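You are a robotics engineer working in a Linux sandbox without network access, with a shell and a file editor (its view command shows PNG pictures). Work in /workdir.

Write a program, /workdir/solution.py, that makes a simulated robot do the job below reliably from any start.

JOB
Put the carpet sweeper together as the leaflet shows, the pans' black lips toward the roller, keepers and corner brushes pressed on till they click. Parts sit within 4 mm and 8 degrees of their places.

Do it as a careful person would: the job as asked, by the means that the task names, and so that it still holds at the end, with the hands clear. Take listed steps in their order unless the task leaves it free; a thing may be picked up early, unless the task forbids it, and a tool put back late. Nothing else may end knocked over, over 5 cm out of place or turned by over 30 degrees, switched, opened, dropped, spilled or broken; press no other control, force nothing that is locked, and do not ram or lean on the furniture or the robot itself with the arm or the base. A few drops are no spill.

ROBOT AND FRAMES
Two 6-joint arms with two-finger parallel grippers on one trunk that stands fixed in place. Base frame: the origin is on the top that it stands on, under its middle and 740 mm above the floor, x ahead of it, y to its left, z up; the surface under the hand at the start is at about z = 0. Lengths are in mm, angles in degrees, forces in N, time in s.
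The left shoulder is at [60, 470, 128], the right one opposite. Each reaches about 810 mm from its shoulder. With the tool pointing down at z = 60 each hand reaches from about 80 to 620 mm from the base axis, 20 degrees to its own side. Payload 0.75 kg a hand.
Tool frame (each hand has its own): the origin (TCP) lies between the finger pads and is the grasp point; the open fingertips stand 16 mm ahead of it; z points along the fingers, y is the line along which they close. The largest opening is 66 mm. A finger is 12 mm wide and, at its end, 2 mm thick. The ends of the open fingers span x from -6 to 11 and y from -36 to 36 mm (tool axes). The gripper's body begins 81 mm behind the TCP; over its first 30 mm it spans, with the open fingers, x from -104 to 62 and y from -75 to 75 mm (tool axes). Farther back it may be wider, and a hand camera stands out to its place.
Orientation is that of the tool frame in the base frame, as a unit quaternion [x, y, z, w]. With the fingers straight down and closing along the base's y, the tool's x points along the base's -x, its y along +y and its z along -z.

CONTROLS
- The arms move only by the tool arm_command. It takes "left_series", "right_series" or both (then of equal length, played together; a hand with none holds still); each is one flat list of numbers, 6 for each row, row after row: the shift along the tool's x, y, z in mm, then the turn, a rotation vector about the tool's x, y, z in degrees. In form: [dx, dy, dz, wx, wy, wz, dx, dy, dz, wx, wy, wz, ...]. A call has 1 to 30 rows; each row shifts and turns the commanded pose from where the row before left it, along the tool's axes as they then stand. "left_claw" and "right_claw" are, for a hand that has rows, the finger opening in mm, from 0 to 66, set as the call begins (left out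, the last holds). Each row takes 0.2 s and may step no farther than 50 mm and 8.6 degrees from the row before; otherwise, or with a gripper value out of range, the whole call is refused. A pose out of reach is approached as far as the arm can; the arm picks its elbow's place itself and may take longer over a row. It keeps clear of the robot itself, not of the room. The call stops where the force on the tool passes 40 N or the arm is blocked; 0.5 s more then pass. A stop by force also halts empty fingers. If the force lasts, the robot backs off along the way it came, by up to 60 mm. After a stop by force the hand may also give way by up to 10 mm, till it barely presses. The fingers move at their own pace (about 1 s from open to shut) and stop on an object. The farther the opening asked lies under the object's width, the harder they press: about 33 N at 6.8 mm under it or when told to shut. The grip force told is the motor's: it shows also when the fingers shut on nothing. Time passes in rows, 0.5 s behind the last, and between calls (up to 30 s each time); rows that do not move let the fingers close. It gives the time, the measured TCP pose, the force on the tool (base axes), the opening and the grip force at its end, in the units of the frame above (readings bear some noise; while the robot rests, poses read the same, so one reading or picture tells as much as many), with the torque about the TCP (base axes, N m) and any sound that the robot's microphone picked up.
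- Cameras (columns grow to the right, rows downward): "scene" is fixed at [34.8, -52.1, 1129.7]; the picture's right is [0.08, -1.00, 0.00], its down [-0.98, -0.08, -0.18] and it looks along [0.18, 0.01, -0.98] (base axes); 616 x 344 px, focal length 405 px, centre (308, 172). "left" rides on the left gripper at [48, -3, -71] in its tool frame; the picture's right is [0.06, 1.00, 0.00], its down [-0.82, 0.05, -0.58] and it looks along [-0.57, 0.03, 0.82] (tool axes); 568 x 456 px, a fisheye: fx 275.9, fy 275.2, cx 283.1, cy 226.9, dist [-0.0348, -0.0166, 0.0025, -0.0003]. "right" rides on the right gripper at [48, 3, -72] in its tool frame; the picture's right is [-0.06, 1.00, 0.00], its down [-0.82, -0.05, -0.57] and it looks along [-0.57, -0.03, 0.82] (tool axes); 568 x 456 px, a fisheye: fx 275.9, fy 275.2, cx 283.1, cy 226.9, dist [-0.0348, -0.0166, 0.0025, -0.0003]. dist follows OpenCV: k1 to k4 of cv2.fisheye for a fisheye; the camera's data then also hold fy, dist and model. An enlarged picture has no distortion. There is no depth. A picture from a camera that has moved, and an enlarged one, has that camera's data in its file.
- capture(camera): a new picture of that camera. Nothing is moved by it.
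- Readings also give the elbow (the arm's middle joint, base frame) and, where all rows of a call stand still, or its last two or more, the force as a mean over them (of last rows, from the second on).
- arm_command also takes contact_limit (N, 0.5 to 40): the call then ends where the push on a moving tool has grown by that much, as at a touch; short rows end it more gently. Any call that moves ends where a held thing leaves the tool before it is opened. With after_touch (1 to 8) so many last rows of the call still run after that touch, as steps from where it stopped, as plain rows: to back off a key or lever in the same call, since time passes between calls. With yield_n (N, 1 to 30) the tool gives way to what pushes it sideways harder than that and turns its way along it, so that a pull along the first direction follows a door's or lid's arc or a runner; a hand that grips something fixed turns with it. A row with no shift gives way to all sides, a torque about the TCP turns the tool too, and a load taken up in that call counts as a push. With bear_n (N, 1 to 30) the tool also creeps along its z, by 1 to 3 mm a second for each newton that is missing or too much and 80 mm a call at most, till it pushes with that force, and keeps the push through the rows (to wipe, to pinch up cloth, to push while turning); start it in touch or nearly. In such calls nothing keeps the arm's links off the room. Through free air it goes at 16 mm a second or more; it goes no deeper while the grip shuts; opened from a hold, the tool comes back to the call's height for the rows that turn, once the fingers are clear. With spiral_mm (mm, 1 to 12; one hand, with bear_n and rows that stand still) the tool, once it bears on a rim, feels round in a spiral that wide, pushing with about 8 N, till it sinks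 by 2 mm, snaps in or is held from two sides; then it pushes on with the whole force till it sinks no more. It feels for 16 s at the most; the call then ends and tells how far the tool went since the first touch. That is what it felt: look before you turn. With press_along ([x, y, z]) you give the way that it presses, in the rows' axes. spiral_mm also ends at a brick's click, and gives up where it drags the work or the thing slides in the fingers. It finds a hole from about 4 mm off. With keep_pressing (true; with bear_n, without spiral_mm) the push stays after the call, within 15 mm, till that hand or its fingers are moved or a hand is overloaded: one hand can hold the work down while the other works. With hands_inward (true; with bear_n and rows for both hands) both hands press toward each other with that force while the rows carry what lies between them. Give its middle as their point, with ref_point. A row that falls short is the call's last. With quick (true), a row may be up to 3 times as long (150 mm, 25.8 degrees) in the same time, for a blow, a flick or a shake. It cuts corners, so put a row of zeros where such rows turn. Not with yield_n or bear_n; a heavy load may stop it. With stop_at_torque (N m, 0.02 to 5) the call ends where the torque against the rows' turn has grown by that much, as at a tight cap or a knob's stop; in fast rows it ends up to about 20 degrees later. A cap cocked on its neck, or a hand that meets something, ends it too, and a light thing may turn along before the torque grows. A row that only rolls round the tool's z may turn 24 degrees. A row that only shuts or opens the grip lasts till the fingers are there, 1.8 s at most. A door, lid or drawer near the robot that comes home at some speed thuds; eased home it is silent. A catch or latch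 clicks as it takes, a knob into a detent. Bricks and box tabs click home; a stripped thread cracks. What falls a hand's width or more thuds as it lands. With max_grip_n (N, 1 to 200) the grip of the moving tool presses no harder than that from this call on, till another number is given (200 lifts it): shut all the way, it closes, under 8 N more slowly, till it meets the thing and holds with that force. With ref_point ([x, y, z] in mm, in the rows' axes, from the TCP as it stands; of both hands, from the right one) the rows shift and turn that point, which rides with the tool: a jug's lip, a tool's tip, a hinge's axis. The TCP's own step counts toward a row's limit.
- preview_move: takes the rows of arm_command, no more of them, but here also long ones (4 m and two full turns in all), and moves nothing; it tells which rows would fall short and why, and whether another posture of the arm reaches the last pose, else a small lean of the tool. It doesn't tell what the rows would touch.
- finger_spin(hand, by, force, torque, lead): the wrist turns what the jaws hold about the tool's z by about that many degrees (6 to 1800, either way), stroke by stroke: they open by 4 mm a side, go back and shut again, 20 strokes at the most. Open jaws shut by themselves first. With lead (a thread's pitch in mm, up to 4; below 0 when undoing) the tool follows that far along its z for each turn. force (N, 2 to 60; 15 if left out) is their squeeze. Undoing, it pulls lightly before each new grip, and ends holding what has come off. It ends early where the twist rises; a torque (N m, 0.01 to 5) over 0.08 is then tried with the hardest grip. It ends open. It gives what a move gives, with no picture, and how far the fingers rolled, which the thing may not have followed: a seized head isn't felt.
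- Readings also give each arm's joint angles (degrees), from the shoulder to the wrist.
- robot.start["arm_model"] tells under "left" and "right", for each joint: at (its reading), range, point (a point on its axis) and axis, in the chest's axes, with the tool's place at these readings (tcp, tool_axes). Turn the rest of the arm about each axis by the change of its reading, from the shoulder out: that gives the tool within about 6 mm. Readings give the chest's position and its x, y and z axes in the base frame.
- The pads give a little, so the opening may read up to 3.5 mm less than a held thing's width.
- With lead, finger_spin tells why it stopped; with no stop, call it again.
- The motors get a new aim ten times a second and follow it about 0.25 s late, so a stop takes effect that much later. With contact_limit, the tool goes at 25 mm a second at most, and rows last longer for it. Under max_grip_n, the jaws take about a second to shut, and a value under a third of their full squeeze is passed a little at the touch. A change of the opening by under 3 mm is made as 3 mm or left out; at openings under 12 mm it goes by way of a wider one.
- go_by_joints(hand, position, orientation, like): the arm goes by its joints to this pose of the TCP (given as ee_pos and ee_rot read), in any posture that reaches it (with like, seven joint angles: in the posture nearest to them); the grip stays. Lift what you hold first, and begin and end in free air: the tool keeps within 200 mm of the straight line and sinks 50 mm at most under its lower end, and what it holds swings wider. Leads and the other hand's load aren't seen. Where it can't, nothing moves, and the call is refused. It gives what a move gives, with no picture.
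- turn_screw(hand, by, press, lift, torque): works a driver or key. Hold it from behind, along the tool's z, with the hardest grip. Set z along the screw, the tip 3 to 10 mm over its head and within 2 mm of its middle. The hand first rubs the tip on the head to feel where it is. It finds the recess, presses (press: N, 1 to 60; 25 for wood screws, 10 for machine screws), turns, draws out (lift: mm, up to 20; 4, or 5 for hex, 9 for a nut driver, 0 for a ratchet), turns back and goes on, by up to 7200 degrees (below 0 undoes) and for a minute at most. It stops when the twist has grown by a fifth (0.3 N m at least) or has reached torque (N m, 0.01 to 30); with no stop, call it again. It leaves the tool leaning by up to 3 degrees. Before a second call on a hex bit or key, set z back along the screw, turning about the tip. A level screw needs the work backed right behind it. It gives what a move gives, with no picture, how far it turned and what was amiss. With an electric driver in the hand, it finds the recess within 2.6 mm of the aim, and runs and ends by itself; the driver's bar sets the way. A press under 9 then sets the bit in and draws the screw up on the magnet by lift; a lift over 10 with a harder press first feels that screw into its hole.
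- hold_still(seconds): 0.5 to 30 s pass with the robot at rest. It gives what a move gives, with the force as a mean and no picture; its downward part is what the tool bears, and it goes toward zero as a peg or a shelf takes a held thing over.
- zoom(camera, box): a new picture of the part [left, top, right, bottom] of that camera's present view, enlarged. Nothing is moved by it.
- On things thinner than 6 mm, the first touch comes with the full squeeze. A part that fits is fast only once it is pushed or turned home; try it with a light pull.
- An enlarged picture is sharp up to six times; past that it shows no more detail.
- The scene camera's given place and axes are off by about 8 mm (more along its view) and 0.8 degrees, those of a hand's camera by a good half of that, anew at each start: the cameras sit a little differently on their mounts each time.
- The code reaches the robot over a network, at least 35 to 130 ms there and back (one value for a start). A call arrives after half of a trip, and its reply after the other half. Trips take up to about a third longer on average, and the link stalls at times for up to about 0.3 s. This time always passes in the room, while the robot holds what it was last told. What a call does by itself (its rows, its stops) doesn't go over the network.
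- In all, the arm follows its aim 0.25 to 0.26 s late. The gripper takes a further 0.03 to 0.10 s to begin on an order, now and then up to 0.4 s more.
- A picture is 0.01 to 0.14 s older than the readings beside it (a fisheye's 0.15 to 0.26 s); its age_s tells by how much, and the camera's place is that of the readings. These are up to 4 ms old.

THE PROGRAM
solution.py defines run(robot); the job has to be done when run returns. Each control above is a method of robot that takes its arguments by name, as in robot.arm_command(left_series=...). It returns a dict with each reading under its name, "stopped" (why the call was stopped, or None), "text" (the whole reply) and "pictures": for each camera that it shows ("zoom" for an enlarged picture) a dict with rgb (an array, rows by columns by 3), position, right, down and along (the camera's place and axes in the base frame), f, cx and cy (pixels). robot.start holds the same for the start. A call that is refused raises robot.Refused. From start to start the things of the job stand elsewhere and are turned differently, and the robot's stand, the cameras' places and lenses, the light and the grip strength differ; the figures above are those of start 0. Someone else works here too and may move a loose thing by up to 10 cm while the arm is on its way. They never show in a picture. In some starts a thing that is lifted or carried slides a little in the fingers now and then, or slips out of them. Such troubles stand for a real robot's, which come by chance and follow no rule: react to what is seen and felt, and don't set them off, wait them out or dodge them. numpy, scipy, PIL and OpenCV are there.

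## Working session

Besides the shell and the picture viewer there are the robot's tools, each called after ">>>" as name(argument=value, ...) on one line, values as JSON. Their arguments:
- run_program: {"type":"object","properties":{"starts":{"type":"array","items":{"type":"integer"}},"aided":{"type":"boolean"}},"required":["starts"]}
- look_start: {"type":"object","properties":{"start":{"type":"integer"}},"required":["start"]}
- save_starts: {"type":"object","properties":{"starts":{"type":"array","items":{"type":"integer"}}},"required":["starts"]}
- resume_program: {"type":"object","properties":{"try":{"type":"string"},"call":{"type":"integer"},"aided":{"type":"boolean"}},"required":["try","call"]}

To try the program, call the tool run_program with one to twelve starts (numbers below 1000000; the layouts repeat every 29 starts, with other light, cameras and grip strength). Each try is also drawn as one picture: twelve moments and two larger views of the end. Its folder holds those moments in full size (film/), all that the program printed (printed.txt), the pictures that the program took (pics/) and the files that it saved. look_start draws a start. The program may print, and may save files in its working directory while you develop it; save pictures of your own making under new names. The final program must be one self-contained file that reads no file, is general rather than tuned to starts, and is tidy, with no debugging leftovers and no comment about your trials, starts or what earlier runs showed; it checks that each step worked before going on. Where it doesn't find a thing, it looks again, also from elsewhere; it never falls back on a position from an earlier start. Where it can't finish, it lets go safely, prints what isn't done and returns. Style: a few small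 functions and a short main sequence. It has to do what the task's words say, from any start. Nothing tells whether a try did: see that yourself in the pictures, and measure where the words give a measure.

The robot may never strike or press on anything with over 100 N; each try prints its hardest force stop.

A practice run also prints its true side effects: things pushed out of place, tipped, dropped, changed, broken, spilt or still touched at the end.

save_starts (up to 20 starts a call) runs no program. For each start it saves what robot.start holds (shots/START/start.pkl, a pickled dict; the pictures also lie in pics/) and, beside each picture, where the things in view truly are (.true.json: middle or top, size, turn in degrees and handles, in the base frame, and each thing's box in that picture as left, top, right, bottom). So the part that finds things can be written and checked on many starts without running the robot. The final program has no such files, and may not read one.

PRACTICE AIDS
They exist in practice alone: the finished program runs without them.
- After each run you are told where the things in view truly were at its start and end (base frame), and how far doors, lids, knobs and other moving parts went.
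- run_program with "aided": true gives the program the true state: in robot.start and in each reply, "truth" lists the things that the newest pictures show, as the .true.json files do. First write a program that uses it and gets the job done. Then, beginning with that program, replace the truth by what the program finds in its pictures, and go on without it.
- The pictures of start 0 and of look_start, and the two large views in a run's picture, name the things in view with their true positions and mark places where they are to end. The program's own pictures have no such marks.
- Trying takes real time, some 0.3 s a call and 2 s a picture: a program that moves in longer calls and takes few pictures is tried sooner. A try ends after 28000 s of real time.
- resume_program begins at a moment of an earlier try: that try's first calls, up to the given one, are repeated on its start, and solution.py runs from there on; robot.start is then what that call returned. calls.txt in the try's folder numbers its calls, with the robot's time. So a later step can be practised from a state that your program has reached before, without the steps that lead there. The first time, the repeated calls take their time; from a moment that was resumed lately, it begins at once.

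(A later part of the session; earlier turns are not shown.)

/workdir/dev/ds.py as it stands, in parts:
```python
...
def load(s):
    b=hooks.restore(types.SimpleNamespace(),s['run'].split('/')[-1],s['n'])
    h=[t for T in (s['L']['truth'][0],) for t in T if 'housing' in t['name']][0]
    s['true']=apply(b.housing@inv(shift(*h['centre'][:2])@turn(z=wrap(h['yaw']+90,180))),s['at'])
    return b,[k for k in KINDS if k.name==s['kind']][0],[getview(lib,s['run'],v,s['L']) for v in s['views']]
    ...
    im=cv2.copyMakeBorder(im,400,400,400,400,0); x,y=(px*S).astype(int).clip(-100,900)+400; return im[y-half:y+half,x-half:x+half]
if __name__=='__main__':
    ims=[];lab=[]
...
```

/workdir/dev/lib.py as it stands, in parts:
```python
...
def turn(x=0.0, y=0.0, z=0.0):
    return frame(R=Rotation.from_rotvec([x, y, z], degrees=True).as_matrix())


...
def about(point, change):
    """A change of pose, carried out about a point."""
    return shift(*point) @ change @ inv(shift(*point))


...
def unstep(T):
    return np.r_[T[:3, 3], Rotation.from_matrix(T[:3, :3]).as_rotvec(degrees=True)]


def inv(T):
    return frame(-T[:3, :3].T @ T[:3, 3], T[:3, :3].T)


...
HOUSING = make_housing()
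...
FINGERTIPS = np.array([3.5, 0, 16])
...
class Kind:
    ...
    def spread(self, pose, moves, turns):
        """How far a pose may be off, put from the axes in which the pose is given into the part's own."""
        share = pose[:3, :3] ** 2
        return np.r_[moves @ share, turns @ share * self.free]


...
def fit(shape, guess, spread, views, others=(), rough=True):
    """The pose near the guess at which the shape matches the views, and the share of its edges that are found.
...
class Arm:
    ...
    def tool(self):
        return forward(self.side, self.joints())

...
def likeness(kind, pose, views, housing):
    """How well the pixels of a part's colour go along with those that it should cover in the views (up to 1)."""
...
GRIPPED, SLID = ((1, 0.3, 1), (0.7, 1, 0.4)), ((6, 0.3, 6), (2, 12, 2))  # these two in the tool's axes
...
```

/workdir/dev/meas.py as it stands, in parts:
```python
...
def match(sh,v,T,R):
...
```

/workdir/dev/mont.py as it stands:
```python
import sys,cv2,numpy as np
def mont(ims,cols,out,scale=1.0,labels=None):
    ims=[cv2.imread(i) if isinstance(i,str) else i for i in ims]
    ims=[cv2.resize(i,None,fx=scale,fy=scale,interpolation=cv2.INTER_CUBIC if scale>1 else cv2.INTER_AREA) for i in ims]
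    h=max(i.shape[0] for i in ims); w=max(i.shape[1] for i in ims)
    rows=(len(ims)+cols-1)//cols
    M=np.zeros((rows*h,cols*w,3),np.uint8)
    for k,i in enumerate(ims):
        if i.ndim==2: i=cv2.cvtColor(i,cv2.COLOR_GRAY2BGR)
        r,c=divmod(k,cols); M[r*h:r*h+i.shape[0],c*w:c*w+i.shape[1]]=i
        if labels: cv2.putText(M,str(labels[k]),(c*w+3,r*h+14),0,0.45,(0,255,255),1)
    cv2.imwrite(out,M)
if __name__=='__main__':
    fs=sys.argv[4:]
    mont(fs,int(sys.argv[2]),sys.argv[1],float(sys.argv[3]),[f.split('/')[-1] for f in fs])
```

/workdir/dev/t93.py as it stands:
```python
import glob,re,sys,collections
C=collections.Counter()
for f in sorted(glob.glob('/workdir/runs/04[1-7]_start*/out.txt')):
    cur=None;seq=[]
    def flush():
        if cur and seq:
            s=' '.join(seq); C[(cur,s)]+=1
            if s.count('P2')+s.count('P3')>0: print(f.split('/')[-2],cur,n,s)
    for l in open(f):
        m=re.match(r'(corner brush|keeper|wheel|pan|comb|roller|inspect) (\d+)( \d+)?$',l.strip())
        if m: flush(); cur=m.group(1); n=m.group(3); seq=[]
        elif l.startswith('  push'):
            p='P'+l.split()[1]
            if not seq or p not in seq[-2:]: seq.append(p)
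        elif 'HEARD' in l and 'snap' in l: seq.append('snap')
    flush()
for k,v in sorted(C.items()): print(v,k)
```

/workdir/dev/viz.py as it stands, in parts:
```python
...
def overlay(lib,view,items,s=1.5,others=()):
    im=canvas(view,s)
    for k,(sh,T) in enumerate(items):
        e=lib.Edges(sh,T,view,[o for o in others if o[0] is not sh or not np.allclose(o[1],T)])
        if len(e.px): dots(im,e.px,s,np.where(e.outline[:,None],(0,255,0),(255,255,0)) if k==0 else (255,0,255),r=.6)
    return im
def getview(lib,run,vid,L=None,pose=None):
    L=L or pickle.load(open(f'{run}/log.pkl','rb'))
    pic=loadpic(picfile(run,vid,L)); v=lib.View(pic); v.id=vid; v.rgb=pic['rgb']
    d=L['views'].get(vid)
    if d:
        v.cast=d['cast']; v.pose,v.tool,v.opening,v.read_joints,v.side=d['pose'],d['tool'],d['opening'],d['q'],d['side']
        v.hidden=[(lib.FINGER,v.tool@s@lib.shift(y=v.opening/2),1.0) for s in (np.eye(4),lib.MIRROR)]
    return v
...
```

```bash
cd /workdir/runs; sed -i 's/04\[1-7\]/049/' ../dev/t93.py; python ../dev/t93.py; n=$(grep -n "does not click" 049_start313/out.txt | cut -d: -f1); sed -n "$((n-42)),$((n+22))p" 049_start313/out.txt | cut -c1-150
```

```text
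049_start313 corner brush  351 P14 P18 P24 P30
049_start313 corner brush  431 P18 snap P24
049_start313 keeper  661 P14 P18 P24 snap P30
049_start314 corner brush  353 P14 P18 snap P24
049_start314 corner brush  479 P14 P18 snap P24
049_start314 keeper  764 P14 P18 snap P24
049_start315 corner brush  277 P14 P18 snap P24
049_start315 corner brush  323 P14 P18 snap P24
049_start315 keeper  583 P14 P18 snap P24
049_start315 keeper  625 P14 P18 snap P24
1 ('corner brush', 'P14 P18 P24 P30')
2 ('corner brush', 'P14 P18 snap')
4 ('corner brush', 'P14 P18 snap P24')
5 ('corner brush', 'P14 snap P18')
1 ('corner brush', 'P18 snap P24')
1 ('keeper', 'P14 P18 P24 snap P30')
3 ('keeper', 'P14 P18 snap P24')
2 ('keeper', 'P14 snap P18')
  housing 0.96 [ 0.3  0.1  0.2 -0.1  0.  -0.1]
  seat [-0.4 -0.4  1.8  0.2 -0.7  0. ]
  housing 0.96 [-0.2  0.5 -0.4  0.  -0.2  0.1]
  part 0.92 0.83 [ 0.7  0.5 -1.8  0.8  1.2 -0. ]
  left corner brush 2 [-0.2 -0.4  0.6 -1.2 -0.  -0.1]
  tips [0.4 1.6 2.  0.3] [-0.6, -2.8, 9.0] [-0. -0. -1.]
  push 18 [ 0.   0.  -0.4  0. ] [0.1, 0.7, 13.9]
  HEARD snap
  push 18 [-0.3 -0.7 -0.9  0. ] [-0.2, -0.2, 2.2]
corner brush 3 351
 plan right 21 22 cost 1.4 4.5 0.0 to [275. 168.  49.   0.  -1.  -8.]
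  way up 4.1 -1.8
  part 0.92 0.87 [-1.  -0.6 -4.6 -0.1  0.   0. ]
  part 0.9 0.89 [-0.6 -0.  -1.1  0.1  0.1 -0. ]
  part 0.96 0.8 [ 0.3 -0.4  0.7  0.   0.   0. ]
  grip 21.1 28.9 [-0.5 -0.  -0.2  0.5  0.2 -0. ]
  held 21.1
  part 0.94 0.75 [ 0.1 -0.1 -0.   0.1  0.   0. ]
  housing 0.94 [-0.8  0.9 -0.7  0.   0.7  0.1]
  held 21.1
  part 0.94 0.74 [ 0. -0. -0.  0. -0. -0.]
  housing 0.94 [ 0.7 -0.7 -0.2 -0.  -0.2 -0. ]
  hover [ 1.9  0.4 12.1  0.4 -0.5 -0. ]
  down [ 0.6 -0.6  5.2  0.2  0.4  0.3] [2.3, 7.6, 1.0]
  push 14 [-1.7 -2.8 -5.2 -0.1] [1.4, 5.2, 10.1]
  push 14 [-1.5 -2.5 -4.3  0. ] [-0.7, 0.0, -0.6]
  held 21.1
  part 0.92 0.75 [-0.1 -0.1 -0.1  0.   0.1  0. ]
  housing 0.93 [-0.   0.2  0.2  0.  -0.2 -0.1]
  seat [ 3.7 -1.   0.9  0.  -0.3  0.4]
  housing 0.9 [-0.4 -0.5  0.  -0.   0.2  0. ]
  part 0.88 0.75 [-3.7  0.6 -1.2 -0.4 -0.8  0. ]
  left corner brush 3 [-0.1  0.5 -0.5 -1.   0.5  0.4]
  tips [-30.  -87.5   1.    0. ] [-2.2, -7.8, -0.4] [-0. -0. -1.]
  push 18 [ -1.2  -3.6 -16.4  -0.2] [0.9, 2.2, 9.9]
  push 18 [ -1.4  -2.9 -14.    0.1] [-0.7, -2.5, -1.9]
  tips [-29.1 -87.6  -4.8   0. ] [-0.3, -0.3, 0.6] [-0. -0. -1.]
  push 24 [ -0.5  -2.2 -10.5  -0.2] [-0.9, -4.6, 14.3]
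  push 24 [ -0.2  -1.7 -10.5  -0.2] [1.3, 1.2, -0.1]
  tips [-28.8 -86.3  -2.8  -0.2] [-0.8, -4.0, -0.1] [-0. -0. -1.]
  push 30 [ -0.6  -3.4 -12.7   0. ] [-0.6, -4.2, 17.6]
  push 30 [ -0.7  -3.6 -11.7   0. ] [-2.4, -3.0, -1.5]
corner brush: the corner brush does not click; trying again
corner brush 3 431
  housing 0.82 [ 0.9  1.   0.4 -0.1 -0.2 -0. ]
  housing 0.81 [-2.6 -1.1 -0.1 -0.1  0.5  0.1]
  part 0.78 0.81 [ 0.8  0.7  0.9  1.1  0.8 -0. ]
  left corner brush 3 [ 0.4 -0.4  0.4 -0.4 -0.8  0.4]
  tips [ 0.1 -1.   2.1  0.5] [-0.6, -0.4, 4.9] [ 0. -0. -1.]
  push 18 [ 0.   0.1 -0.3  0. ] [0.8, -2.4, 13.5]
  push 18 [ 0.   0.1 -0.  -0.1] [1.0, -0.3, 3.6]
  tips [ 1.8 -1.5  2.2 -0.2] [-1.6, 2.0, 8.2] [ 0. -0. -1.]
  HEARD snap
  push 24 [-0.5  0.4 -1.3  0. ] [0.2, -0.6, 19.2]
  push 24 [-0.6  0.4 -1.1  0. ] [-0.2, 1.6, 1.9]
wheel 0 452
 plan right 0 14 cost 0.3 0.5 0.0 to [386. -72.  36.  -0.   0.  -8.]
  part 0.67 0.71 [-2.  -1.3  0.4 -0.1 -0.  -0.6]
  part 0.68 0.71 [ 0.4 -0.3 -0.1 -0.  -0.   0.4]
  part 0.72 0.62 [-0.2 -0.3  1.   0.   0.  -0. ]
  grip 14.0 28.7 [-0.3 -0.1  0.  -0.2 -0.2 -0.1]
  held 14.0
  part 0.66 0.85 [ 0.2 -0.2  0.1 -0.1 -0.   0.1]
  housing 0.89 [ 2.1  0.3 -0.3 -0.1 -0.4 -0. ]
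  held 14.0
```

```bash
cd /workdir/runs; n=$(grep -n "does not go" 049_start314/out.txt | cut -d: -f1); sed -n "1,$((n+50))p" 049_start314/out.txt | grep -v spot | cut -c1-150 | head -150
```

```text
moved 0.051472187855971706 14
cal [0.6 1.7 1.1 1.1 0.8 0.9 0.8 0.5 0.8 0.8 1.2 1.  0.6 1. ]
roller 0 38
  housing 0.88 [-0.3 -0.1 -0.1  0.1 -0.2  0. ]
leaflet 0.81 [538. -98.  -0.]
roller 0 75
 plan left 3 42 cost 1.4 2.8 0.0 to [ 327. -110.   38.    0.   -0.    2.]
  part 0.82 0.56 [ 1.2 -0.7 -1.  -0.1 -0.   1.2]
  part 0.8 0.46 [ 1.1  1.1 -1.1  0.1  0.  -0.1]
  part 0.77 0.47 [ 0.6 -0.1 -0.3 -0.1  0.   0.5]
  grip 39.8 31.6 [ 0.6 -0.4  0.1 -0.2 -0.3 -0.1]
  held 40.0
  part 0.56 0.42 [ 0.   0.2 -0.1 -0.3  0.   0.3]
  part 0.54 0.17 [-0.1 -0.9 11.8  7.6 -0.  -1.9]
  housing 0.81 [ 1.  -0.4  0.5 -0.1  0.1  0.2]
  held 40.0
  part 0.64 0.26 [ 0.  -0.1 -0.1 -0.2  0.   0. ]
  part 0.7 0.22 [-0.1 -3.6 -2.  20.  -0.  -1.6]
  housing 0.96 [-0.3 -0.2  0.4  0.1 -0.1 -0.1]
  hover [ 2.2  2.3 11.6 -1.3  2.9  0.3]
  down [ 2.8  3.2  7.6 -2.   2.8  0.2] [0.2, 2.1, 4.4]
  held 39.8
  part 0.65 0.26 [-0.1  0.4  0.1 -0.3  0.   0.2]
  housing 0.81 [ 0.4 -2.   0.1 -0.1  0.1  0.1]
  seat [ 2.3  5.5  7.6 -2.2  2.7  0.3]
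  held 39.8
  part 0.57 0.26 [ 0.   0.2  0.2  0.5 -0.   0.1]
  part 0.7 0.26 [-0.1 -5.8 -0.2 17.4  0.  -0.4]
  housing 0.95 [ 0.4 -1.4  0.1  0.1 -0.1  0.1]
  hover [ 0.1  0.4 11.3 18.2  1.3  0. ]
  down [ 0.6  1.3  5.5 18.5  1.6  0. ] [-1.5, 0.1, 4.7]
  held 39.8
  part 0.7 0.19 [-0.1  0.9 -0.6  0.2 -0.   0.2]
  housing 0.94 [-0.1 -0.1 -0.  -0.1  0.  -0. ]
  seat [ 0.5  2.3  5.2 18.8  1.5  0.2]
  held 39.8
  part 0.48 0.2 [-0.   0.2 -0.5 -0.6  0.   0.1]
  part 0.4 0.13 [ 0.  -1.9  5.6  4.4  0.   0.5]
  housing 0.88 [ 0.8 -0.8 -0.3  0.  -0.1  0.4]
  hover [ 3.8  0.2 15.1 -0.8  1.2  0.3]
  down [ 4.3  0.1 15.1 -0.9  1.6  0.3] [0.1, 2.5, 8.8]
  held 39.5
  part 0.53 0.19 [ 0.   0.2  0.1 -0.2 -0.   0.3]
  part 0.38 0.11 [ 0.1 -3.2  9.6  1.  -0.   0.8]
  housing 0.89 [ 0.6 -2.   0.  -0.1 -0.   0.1]
  seat [ 3.8  2.3 15.1 -1.   1.6  0.5]
  held 39.5
  part 0.5 0.13 [ 0.1  0.3  0.2  0.   0.  -0.2]
  part 0.32 0.08 [ 0.1  1.9 10.1  1.8  0.  -2.2]
  housing 0.9 [-0.  -1.   0.2  0.2  0.1 -0. ]
  hover [ 3.2  0.9 14.4 -0.2 -0.1  0.4]
  down [ 3.1  0.7 14.5 -0.4 -0.1  0.1] [-0.9, 0.1, 6.0]
  held 39.5
  part 0.49 0.18 [-0.  -0.3 -0.2 -0.3  0.   0.1]
  part 0.37 0.15 [ 0.  -2.6 10.4  1.1  0.   0.4]
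  housing 0.9 [ 0.2 -1.3  0.  -0.   0.   0. ]
  seat [ 2.9  2.1 14.5 -0.4 -0.1  0.1]
  held 39.5
  part 0.47 0.16 [ 0.   0.1 -0.4 -0.4 -0.   0. ]
  part 0.33 0.22 [ 0.  -2.7  7.3  3.2  0.   0.3]
  housing 0.85 [ 0.1 -0.2 -0.1 -0.  -0.   0.2]
  hover [ 4.   1.5 14.9 -1.5  3.2  0.5]
  down [ 4.3  1.5 15.1 -1.7  3.1  0.3] [-0.3, 0.8, 6.4]
  held 39.5
  part 0.35 0.2 [ 0.   0.3 -0.2 -0.  -0.  -0. ]
  part 0.27 0.04 [ 0.2  3.  10.3  1.3 -0.  -1.9]
  housing 0.94 [ 0.1 -0.5  0.  -0.1 -0.1 -0. ]
  seat [ 4.3  2.  15.  -1.6  3.2  0.3]
  held 39.5
  part 0.52 0.19 [-0.1 -0.2  0.1 -0.8 -0.   0.2]
  part 0.35 0.1 [ 0.  -0.6  9.9  2.6  0.   0.2]
  housing 0.82 [ 0.2 -1.6  0.2 -0.1 -0.1 -0.1]
  hover [ 3.1 -1.5 13.7 -0.6  2.   0.6]
  down [ 3.5 -1.5 13.8 -0.7  2.   0.6] [0.6, 1.6, 5.9]
  held 39.5
  part 0.42 0.14 [ 0.1 -0.2  0.3  0.   0.  -0.2]
  part 0.32 0.17 [ 0.  -2.1  5.5  6.   0.   0.5]
  housing 0.49 [ 0.3 -0.5 -0.2  0.1  0.1  0.1]
  housing 0.77 [ 0.4 -2.9 -0.2  0.1  0.1  0.3]
  seat [ 3.   1.4 13.9 -0.9  1.9  0.3]
  held 39.5
  part 0.44 -0.01 [ 0.1 -0.5  0.1 -0.1 -0.  -0.2]
  part 0.5 -0.07 [ 0.1 -3.9 19.9 -4.  -0.   2.5]
  down [-0.1  3.9 -0.6 -0.4 -1.1 -0.9] [-0.8, 1.4, 4.8]
  part 0.82 0.52 [-0.8  4.  -1.5 -0.1  0.   0.1]
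roller: the roller does not go into its place; trying again
roller 0 169
 plan left 5 42 cost 0.3 0.3 4.6 to [139. -19.  21.   0.   0.   0.]
  part 0.93 0.73 [-0.8  6.3 -0.1 -0.  -0.   0. ]
  part 0.86 0.57 [ 0.1  0.7  0.3  0.  -0.  -0.3]
  part 0.8 0.41 [-0.7  1.  -0.1  0.   0.   0.7]
  grip 40.6 31.3 [-1.5 -0.1  0.8  0.   1.5  0.2]
  held 40.6
  part 0.76 0.56 [-0.1 -0.7  0.4 -0.8  0.   0.1]
  down [ 0.2 -0.6 -0.5 -0.4  0.1 -0.2] [-0.2, 0.9, 8.4]
  part 0.94 0.69 [ 0.4 -0.6 -0.6  0.  -0.  -0.5]
roller 0 195
 plan right 5 42 cost 0.3 0.3 0.0 to [ 331. -124.   39.    0.   -0.    3.]
  part 0.86 0.68 [ 1.  -1.4  0.1 -0.3  0.  -0.4]
  part 0.78 0.62 [-0.2 -0.3  0.1 -0.1 -0.   0.7]
  part 0.72 0.61 [ 0.4  0.3  0.5 -0.  -0.   0.1]
  grip 40.6 32.4 [-0.4  0.1  1.3 -0.3 -0.1 -0.3]
  held 40.6
  part 0.78 0.6 [ 0.2 -0.2 -0.2 -0.3 -0.   0.1]
  housing 0.94 [-1.9 -1.4 -1.1 -0.2  0.4 -0.4]
  held 40.6
  part 0.75 0.58 [ 0.2 -0.  -0.1  0.1 -0.   0.1]
  housing 0.91 [ 0.2  0.6  0.5  0.   0.1 -0.1]
  hover [-0.1 -0.3 12.3 -0.4  0.5 -0. ]
  down [ 0.3 -0.8 -1.5 -0.4  0.3  0.1] [0.8, 0.3, 0.9]
  held 40.6
  part 0.74 0.53 [ 0.2  0.1 -0.1 -0.1 -0.   0.1]
  housing 0.9 [-0.1  0.1 -0.2  0.  -0.  -0. ]
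  seat [ 0.4 -0.7 -1.3 -0.5  0.3  0.3]
  housing 0.87 [-0.3 -0.5 -0.2  0.  -0.   0. ]
  part 0.85 0.56 [ 0.4  0.1 -1.1 -0.6  0.  -0.2]
  left roller 0 [-0.5  1.1 -2.3  1.1 -0.3 -0. ]
comb 0 218
 plan left 8 5 cost 1.4 4.2 0.0 to [ 359. -124.   35.    0.    0.    2.]
  part 0.99 0.92 [ 0.2 -0.5  0.   0.3  0.   0.2]
  part 0.99 0.9 [-0.  -0.3 -1.3  0.1 -0.   0. ]
  part 0.95 0.91 [ 0.8 -0.2 -0.4 -0.  -0.1  0.1]
  grip 3.9 32.0 [ 1.  -0.1 -0.8  0.6 -0.4  0.3]
  held 3.9
  part 0.97 0.7 [ 0.1  0.2  0.1 -0.1 -0.   0.4]
  housing 0.93 [ 1.5 -1.1  1.2 -0.2 -0.1 -0.1]
  held 3.9
  part 0.97 0.74 [ 0.   0.8  0.1 -0.2 -0.   0.1]
  housing 0.93 [-1.1  0.2 -0.1  0.1 -0.   0. ]
  hover [-0.3 -0.1 24.  -3.9 -0.8 -0.1]
  led [ 0.3  1.2 12.8 -4.   0.3  0.2] [0.3, -3.0, 1.6] None
  down [ 0.7 -0.6 -0.  -4.5  0.1  0.3] [3.8, -5.5, 3.1]
  held 3.9
  part 0.98 0.75 [ 0.1  0.9  0.1  0.4 -0.2  0.1]
  housing 0.94 [ 0.8  0.9  0.1 -0.   0.1  0.1]
  seat [-0.  -0.6 -0.  -4.1 -0.1  0.3]
```

```bash
cd /workdir/dev; cat t90.py; export OMP_NUM_THREADS=1 OPENBLAS_NUM_THREADS=1; python t90.py 049_start314 ROLLER 75 130; n=$(grep -n "^keeper . 661" ../runs/049_start313/out.txt | cut -d: -f1); sed -n "$n,\$p" ../runs/049_start313/out.txt | grep -E "tips|push|HEARD|left keeper|plan"
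```

```text
from viz import *; import lib,sys
run='/workdir/runs/'+sys.argv[1]; L=pickle.load(open(run+'/log.pkl','rb'))
a,b=map(int,sys.argv[3:5]); ims=[]; seen={}
for f in L['fits']:
    if f['shape']==sys.argv[2] and a<=f['n']<=b:
        for vw in f['views']: seen[vw[0]]=(f,vw)
for vid,(f,vw) in seen.items():
    v=getview(lib,run,vid,L); v.pose=vw[1]
    im=overlay(lib,v,[(getattr(lib,sys.argv[2]).shape,f['pose'])],1.3); cv2.putText(im,vid,(5,20),0,.7,(0,255,255),2); ims.append(im)
print(list(seen))
while len(ims)%2: ims.append(0*ims[0])
cv2.imwrite('/workdir/out/t90.png',np.vstack([np.hstack(ims[i:i+2]) for i in range(0,len(ims),2)]))
['046_left', '044_left', '078_left', '080_left', '082_left', '088_left', '090_left', '100_left', '102_left', '107_left', '109_left', '120_left', '122_left']
 plan left 3 11.5 cost 2.3 4.3 0.0 to [338. -43.  48.  -0.  -0.  82.]
  push 14 [-0.3  0.2 -0.7  0. ] [0.3, -1.2, 11.9]
  push 14 [-0.3  0.2 -0.5 -0. ] [0.7, -1.8, 3.4]
  left keeper 1 [-0.1 -0.4  0.3  0.2  0.4 -0.6]
  tips [ 0.8 -0.9  2.  -0.1] [-1.4, 3.3, 3.0] [ 0.17 -0.3  -0.94]
  push 18 [-0.3  1.8 -1.2  0.1] [2.6, -4.4, 14.5]
  push 18 [-0.2 -0.5 -0.2 -0.3] [1.8, -4.1, 4.2]
  tips [ 0.6 -0.7  2.2 -0.1] [-1.9, 3.5, 2.2] [ 0.17 -0.3  -0.94]
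  push 24 [ 0.3  2.  -1.4  0.2] [2.7, -5.3, 19.9]
  push 24 [-0.   0.5 -0.6  0.3] [-0.1, 0.8, 3.6]
  tips [ 0.6 -1.1  1.9  0.1] [-1.7, 2.8, 2.7] [ 0.17 -0.3  -0.94]
  HEARD snap
  push 30 [-0.   0.9 -1.6  0. ] [5.5, -8.6, 24.8]
  push 30 [-1.1  2.  -1.1 -0.1] [-3.4, 4.5, 0.3]
```

View /workdir/out/t90.png

```text
read_image /workdir/out/t90.png failed: ret.returncode=1, ret.stderr=b'convert: the picture is 1476x4151 pixels; each side may be at most 4096\n'
```

```bash
cd /workdir/dev; export OMP_NUM_THREADS=1 OPENBLAS_NUM_THREADS=1; python t90.py 049_start314 ROLLER 81 110
```

```text
['082_left', '088_left', '090_left', '100_left', '102_left', '107_left', '109_left']
```

View /workdir/out/t90.png

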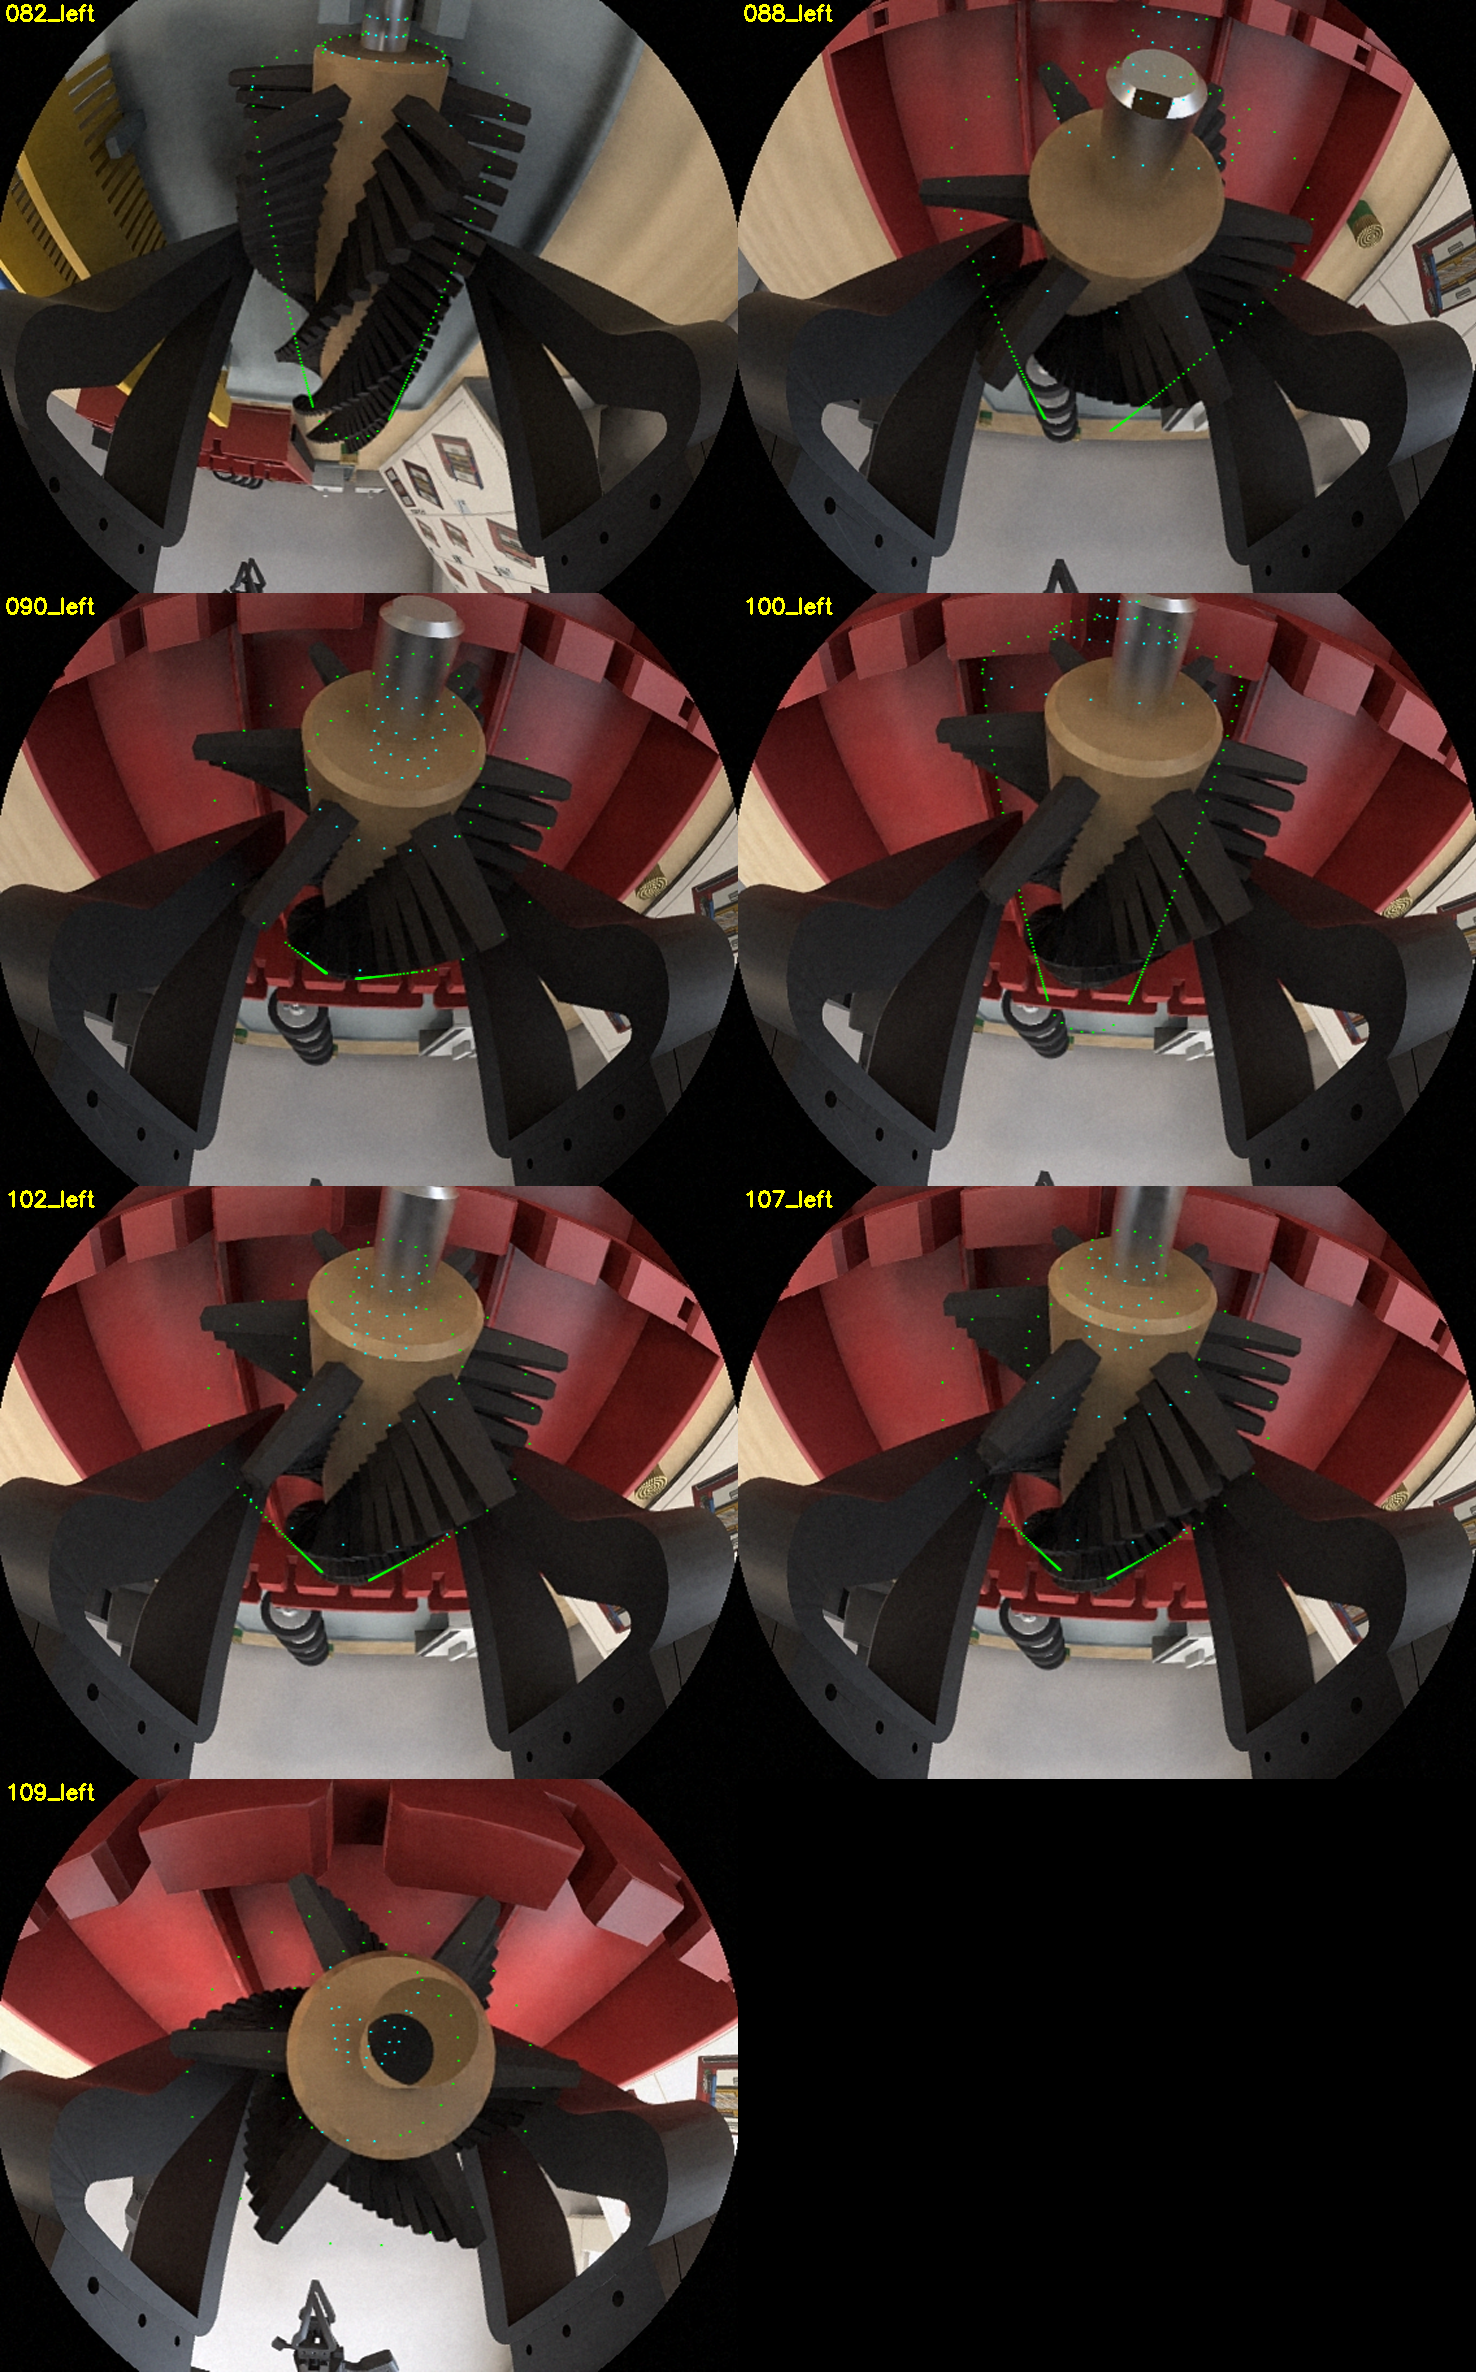

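```bash
cd /workdir/dev; cat > t94.py <<'E'
import glob,re,collections,numpy as np
S=collections.defaultdict(list)
for f in sorted(glob.glob('/workdir/runs/0[34]*_start*/out.txt')):
    if f.split('/')[-2]<'034': continue
    L=open(f).read().split('\n'); cur=None
    for i,l in enumerate(L):
        m=re.match(r'(corner brush|keeper|wheel|pan|comb|roller) (\d+) (\d+)$',l.strip())
        if m: cur=m.group(1); n=m.group(3)
        if l.startswith('  held') and L[i+1].startswith('  part'):
            r=[]
            for k in (1,2):
                if L[i+k].startswith('  part'):
                    t=L[i+k].split(); r.append((float(t[1]),float(t[2]),L[i+k][L[i+k].index('['):]))
                else: break
            S[cur].append((r,f.split('/')[-2],n))
for k,v in S.items():
    sh=np.array([x[0][0][0] for x in v]); lk=np.array([x[0][0][1] for x in v])
    print(k,len(v),'share pct',np.percentile(sh,[1,5,25,50]).round(2),'like',np.percentile(lk,[1,5,25,50]).round(2),'2nd',sum(len(x[0])>1 for x in v))
    seen=set()
    for r,run,n in sorted(v,key=lambda x:x[0][0][0]*x[0][0][1]):
        if (run,n) in seen: continue
        seen.add((run,n))
        if len(seen)>7: break
        print('   ',run,n,r[0][:2],r[1] if len(r)>1 else '')
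E
python t94.py; cat viz.py | head -40
```

```text
roller 169 share pct [0.43 0.54 0.64 0.7 ] like [0.14 0.19 0.52 0.6 ] 2nd 46
    049_start314 75 (0.44, -0.01) (0.5, -0.07, '[ 0.1 -3.9 19.9 -4.  -0.   2.5]')
    041_start183 75 (0.75, 0.14) (0.72, 0.35, '[-0.1 -2.   2.9 -1.6 -0.  -1.4]')
    036_start154 75 (0.71, 0.21) 
    034_start99 75 (0.58, 0.45) (0.67, 0.57, '[-0.  -1.6  6.   2.6  0.   0.1]')
    047_start245 75 (0.64, 0.44) (0.69, 0.54, '[ 0.1 -5.8  3.1 -1.2 -0.  -0.1]')
    047_start253 75 (0.73, 0.4) 
    041_start204 75 (0.68, 0.43) 
comb 392 share pct [0.65 0.74 0.92 0.98] like [0.53 0.61 0.69 0.73] 2nd 5
    046_start243 108 (0.28, 0.15) (0.27, 0.16, '[ 0.   0.1  0.  -6.3 -0.9 -0.3]')
    046_start243 320 (0.73, 0.39) 
    035_start114 181 (0.49, 0.67) (0.88, 0.73, '[ 0.5  2.6  5.2 -4.   2.6  0.2]')
    046_start237 126 (0.69, 0.57) 
    035_start112 105 (0.62, 0.66) (0.85, 0.6, '[-0.2  4.   3.1  3.7 -2.  -0.2]')
    035_start108 128 (0.65, 0.74) (0.76, 0.78, '[-0.5 -0.6  6.3 10.2 -3.2  1.1]')
    046_start243 142 (0.66, 0.78) 
pan 367 share pct [0.31 0.65 0.86 0.91] like [0.49 0.53 0.62 0.69] 2nd 20
    036_start152 348 (0.78, -0.2) (0.83, -0.19, '[-4.2  0.1 -1.8  0.9 -1.7  0.1]')
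    036_start164 187 (0.13, 0.51) (0.89, 0.7, '[-0.3 -2.8 -8.7 -6.6  1.1 -0.2]')
    049_start314 327 (0.2, 0.56) (0.9, 0.63, '[-0.1 -0.4 -7.4  0.  -0.  -0.2]')
    047_start252 179 (0.22, 0.6) (0.94, 0.69, '[-0.8  1.6 -8.3  6.4  0.6 -0.9]')
    036_start152 181 (0.32, 0.48) (0.81, 0.61, '[  0.2  -1.5   0.7 -12.9  -0.3   0.8]')
    046_start242 192 (0.29, 0.61) (0.83, 0.69, '[-0.4 -1.1 -5.8 -0.2  0.2 -0.6]')
    036_start164 213 (0.35, 0.55) (0.95, 0.6, '[  0.1  -4.    0.9 -11.    0.    0.3]')
corner brush 838 share pct [0.47 0.77 0.86 0.9 ] like [0.37 0.63 0.73 0.77] 2nd 28
    045_start193 473 (0.22, 0.36) (0.29, 0.61, '[-3.8 -0.1  0.9 -0.4 14.2 -0. ]')
    045_start193 834 (0.45, 0.37) (0.59, 0.57, '[ 1.8  0.8  2.7 -0.  -0.5  0. ]')
    045_start193 1023 (0.48, 0.36) (0.91, 0.72, '[-2.  -1.9  8.  -0.6 -0.1  0. ]')
    045_start193 1121 (0.57, 0.34) (0.65, 0.24, '[-2.   0.6  5.1 -1.5 -0.8  0.1]')
    045_start193 443 (0.49, 0.4) (0.95, 0.75, '[  2.7   0.9 -10.3  -1.6  -7.5   0. ]')
    041_start211 363 (0.56, 0.36) (0.95, 0.77, '[-0.7  1.7 -0.3 -0.5 -1.3 -0. ]')
    045_start193 933 (0.46, 0.44) (0.5, 0.64, '[-0.3  0.5  6.   3.7  1.7  0. ]')
wheel 646 share pct [0.6  0.65 0.71 0.75] like [0.71 0.77 0.83 0.87] 2nd 32
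    035_start114 485 (0.55, 0.74) (0.67, 0.78, '[ 0.8 -0.1 -4.9 -0.6 -0.  -0.4]')
    047_start248 462 (0.54, 0.83) (0.79, 0.94, '[ 0.2 -0.4 -6.3 -0.4  0.   0. ]')
    049_start314 602 (0.74, 0.65) 
    035_start115 544 (0.66, 0.73) 
    046_start234 395 (0.68, 0.71) 
    047_start248 480 (0.59, 0.82) (0.69, 0.9, '[ 1.   0.2 -5.2 -0.3 -0.   0.9]')
    041_start186 395 (0.66, 0.74) 
keeper 352 share pct [0.54 0.84 0.92 0.96] like [0.49 0.7  0.82 0.86] 2nd 6
    046_start236 664 (0.4, -0.44) (0.89, 0.49, '[  9.5   0.    1.4  -0.1 -22.2  -0.2]')
    036_start147 593 (0.5, 0.5) (0.97, 0.8, '[-0.2  2.8 -0.3 20.2  1.3 -1.3]')
    046_start234 587 (0.5, 0.54) (0.95, 0.8, '[ 0.   4.1 -1.  21.5  0.4  0.4]')
    035_start115 774 (0.64, 0.44) (0.81, 0.44, '[ 0.1  0.1 -4.6  0.5  3.  -0.6]')
    046_start236 642 (0.53, 0.74) (0.75, 0.8, '[-7.9 -1.3  0.  -0.4  0.1 -0.7]')
    035_start91 573 (0.55, 0.79) (0.82, 0.82, '[-6.7  0.   0.2 -0.7  0.5 -1.3]')
    046_start235 612 (0.8, 0.69) 
import cv2,numpy as np,pickle,json,os
from mont import mont
np.set_printoptions(precision=2,suppress=True,linewidth=200)
def loadpic(f):
    j=json.load(open(f.replace('.png','.json'))); j['rgb']=cv2.imread(f)[...,::-1].copy(); return j
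def canvas(view,s=2):
    return cv2.resize(view.rgb[...,::-1],None,fx=s,fy=s,interpolation=cv2.INTER_CUBIC)
def dots(im,px,s=2,col=(0,255,0),r=1):
    for i,(u,v) in enumerate(px):
        if abs(u)<5000 and abs(v)<5000:
            c=col if isinstance(col,tuple) else tuple(int(x) for x in col[i])
            cv2.circle(im,(int(((u+.5)*s-.5)*16),int(((v+.5)*s-.5)*16)),int(r*16),c,-1,cv2.LINE_AA,4)
    return im
def overlay(lib,view,items,s=1.5,others=()):
    im=canvas(view,s)
    for k,(sh,T) in enumerate(items):
        e=lib.Edges(sh,T,view,[o for o in others if o[0] is not sh or not np.allclose(o[1],T)])
        if len(e.px): dots(im,e.px,s,np.where(e.outline[:,None],(0,255,0),(255,255,0)) if k==0 else (255,0,255),r=.6)
    return im
def getview(lib,run,vid,L=None,pose=None):
    L=L or pickle.load(open(f'{run}/log.pkl','rb'))
    pic=loadpic(picfile(run,vid,L)); v=lib.View(pic); v.id=vid; v.rgb=pic['rgb']
    d=L['views'].get(vid)
    if d:
        v.cast=d['cast']; v.pose,v.tool,v.opening,v.read_joints,v.side=d['pose'],d['tool'],d['opening'],d['q'],d['side']
        v.hidden=[(lib.FINGER,v.tool@s@lib.shift(y=v.opening/2),1.0) for s in (np.eye(4),lib.MIRROR)]
    return v
def picfile(run,vid,L):
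    import glob
    if vid.startswith('000'): return f'{run}/pics/{vid}.png'
    fs=sorted((f for f in glob.glob(run+'/pics/*.png') if not os.path.basename(f).startswith('000')),key=lambda f:int(os.path.basename(f).split('_')[0]))
    ns=[c[0] for c in L['calls'] if c[1] in('capture','zoom')]
    return fs[len(fs)-len(ns)+ns.index(int(vid.split('_')[0]))]
```

```bash
cd /workdir/dev; cat > t95.py <<'E'
from viz import *; import lib,sys,glob,time
from lib import *
def cases(run,shape,a=0,b=9999):
    run='/workdir/runs/'+run; L=pickle.load(open(run+'/log.pkl','rb')); H=None; out={}
    for f in L['fits']:
        if f['shape']=='HOUSING': H=f['pose']
        if f['shape']==shape and a<=f['n']<=b and len(f['views'])==1:
            vid=f['views'][0][0]; op=[c for c in L['calls'] if c[0]<f['n'] and any('claw' in k for k in c[2])]
            if op and list(v for k,v in op[-1][2].items() if 'claw' in k)[0]==0 and vid not in out:
                out[vid]=(f['guess'],H)
    for vid,(g,H) in out.items(): yield vid,getview(lib,run,vid,L),g,H
if __name__=='__main__':
  ims=[]
  for run,shape,a,b in [('049_start314','ROLLER',75,103),('046_start243','COMB',108,140),('041_start183','ROLLER',75,100),('036_start154','ROLLER',75,100),('034_start99','ROLLER',75,100),('047_start253','ROLLER',75,100)]:
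    kind=getattr(lib,shape)
    for vid,v,g,H in cases(run,shape,a,b):
        held=inv(v.tool)@g; res=[]; t=time.time()
        pose,share=fit(kind.shape,g,kind.spread(held,*GRIPPED),[v],[(HOUSING,H,.3)],False); base=share*likeness(kind,pose,[v],H)
        for sw in (-60,-40,-20,0,20,40,60):
            h=about(FINGERTIPS/2,turn(y=sw))@held
            pose,share=fit(kind.shape,v.tool@h,kind.spread(h,*SLID),[v],[(HOUSING,H,.3)])
            res.append((share*likeness(kind,pose,[v],H),unstep(inv(v.tool)@pose@inv(held))[4],pose))
        print(run,vid,'%.2f |'%base,' '.join('%.2f@%d'%r[:2] for r in res),'%.1fs'%(time.time()-t))
        best=max(res,key=score_of)
        if best[0]>base+.08:
            im=overlay(lib,v,[(kind.shape,best[2])],1); cv2.putText(im,run+' '+vid,(5,20),0,.6,(0,255,255),2); ims.append(im)
  while len(ims)%3: ims.append(0*ims[0])
  cv2.imwrite('/workdir/out/t95.png',np.vstack([np.hstack(ims[i:i+3]) for i in range(0,len(ims),3)]))
E
export OMP_NUM_THREADS=1 OPENBLAS_NUM_THREADS=1; python t95.py; sed -n '/^comb . 108/,/^comb . 142/p' ../runs/046_start243/out.txt | cut -c1-140
```

```text
049_start314 088_left 0.21 | 0.06@-62 0.07@-52 0.12@5 0.19@-7 0.13@23 0.06@37 -0.12@64 0.8s
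049_start314 090_left 0.18 | 0.03@-56 0.08@-31 0.17@-14 0.15@19 0.17@21 0.02@37 0.08@49 0.8s
049_start314 100_left 0.16 | 0.02@-56 0.06@-30 0.21@16 0.22@16 0.24@17 0.04@38 0.19@58 0.8s
049_start314 102_left 0.15 | 0.00@-66 0.08@-28 0.20@16 0.24@15 0.24@16 0.03@38 0.23@61 0.7s
046_start243 122_left 0.04 | 0.04@-73 0.05@-80 0.06@-19 0.05@-1 0.00@33 -0.01@48 -0.00@59 0.4s
046_start243 124_left 0.02 | 0.09@-77 0.06@-73 0.06@-26 0.02@5 0.01@18 0.02@55 -0.00@79 0.4s
046_start243 135_left 0.68 | 0.44@-17 0.65@-3 0.72@-3 0.69@-2 0.60@0 0.57@1 0.35@15 0.4s
041_start183 087_left 0.11 | -0.01@-54 0.26@-3 0.26@-3 0.28@-1 0.17@0 0.16@23 -0.11@55 0.6s
041_start183 089_left 0.29 | -0.02@-68 -0.02@-43 0.23@1 0.22@3 0.28@3 0.18@18 -0.05@54 0.5s
041_start183 095_left 0.21 | -0.02@-69 -0.03@-40 0.32@2 0.26@2 0.25@5 0.21@20 -0.02@51 0.5s
041_start183 097_left 0.18 | -0.03@-69 0.25@2 0.28@3 0.33@5 0.15@6 0.19@22 0.02@52 0.5s
036_start154 092_left 0.15 | -0.02@-66 0.11@-1 0.28@0 0.21@0 0.19@1 0.14@35 -0.00@68 0.7s
036_start154 094_left 0.20 | 0.00@-31 0.19@0 0.30@1 0.26@2 0.21@3 0.14@37 -0.06@69 0.7s
036_start154 098_left 0.20 | -0.01@-40 0.20@0 0.28@0 0.25@2 0.18@4 0.07@37 -0.04@67 0.7s
036_start154 100_left 0.19 | -0.01@-39 0.23@-2 0.24@-1 0.22@0 0.22@1 0.15@34 0.10@71 0.7s
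034_start99 087_left 0.37 | 0.02@-38 0.29@-7 0.29@-5 0.33@-1 0.37@3 0.28@25 0.16@42 0.6s
034_start99 089_left 0.34 | -0.01@-51 0.39@0 0.40@0 0.35@0 0.38@5 0.03@37 0.17@42 0.5s
034_start99 094_left 0.29 | -0.01@-45 0.20@0 0.40@0 0.37@2 0.38@7 0.33@24 0.12@43 0.5s
047_start253 091_left 0.29 | -0.02@-51 0.32@0 0.31@0 0.36@3 0.32@4 0.29@20 -0.03@53 0.5s
047_start253 093_left 0.30 | -0.03@-68 0.19@1 0.37@1 0.35@1 0.36@2 0.32@21 0.12@44 0.5s
comb 0 108
 plan left 8 5 cost 1.4 3.8 0.0 to [ 360. -120.   35.   -0.   -0.    3.]
  part 0.99 0.93 [ 0.4  1.6  0.1 -0.2 -0.2 -0.1]
  part 0.99 0.91 [-0.1  0.5  0.1 -0.2 -0.1 -0. ]
  part 0.97 0.94 [-0.1  0.5  0.1 -0.  -0.4  0.1]
  grip 3.7 33.7 [-1.1  0.3  0.7  0.2 -0.1  0.2]
  held 5.9
  part 0.28 0.15 [-0.1  0.1 -0.2  0.3 -0.3 -0.1]
  part 0.27 0.16 [ 0.   0.1  0.  -6.3 -0.9 -0.3]
  housing 0.46 [ 4.9  3.3 -0.3  0.1  0.2 -1.8]
  housing 0.91 [  4.1 -26.7  -0.2   0.    0.3  -1.8]
  held 5.9
  part 0.31 0.14 [-0.1  0.  -0.  -0.  -0.2  0.1]
  part 0.28 0.18 [ 0.1 -2.8 -2.  -3.9 -0.9  2.1]
  housing 0.91 [ 0.3 -0.4  0.2 -0.1 -0.  -0.1]
  held 3.7
  part 0.86 0.79 [-0.7  0.1 -0.3 -0.2 -0.4  0.5]
  down [ 2.8  3.5  8.4  1.  -0.5 -0.3] [-1.8, -0.5, 6.1]
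  part 0.95 0.9 [-1.4 -3.6 -0.6 -0.   0.7  0.1]
comb: the comb does not go into its place; trying again
comb 0 142
```

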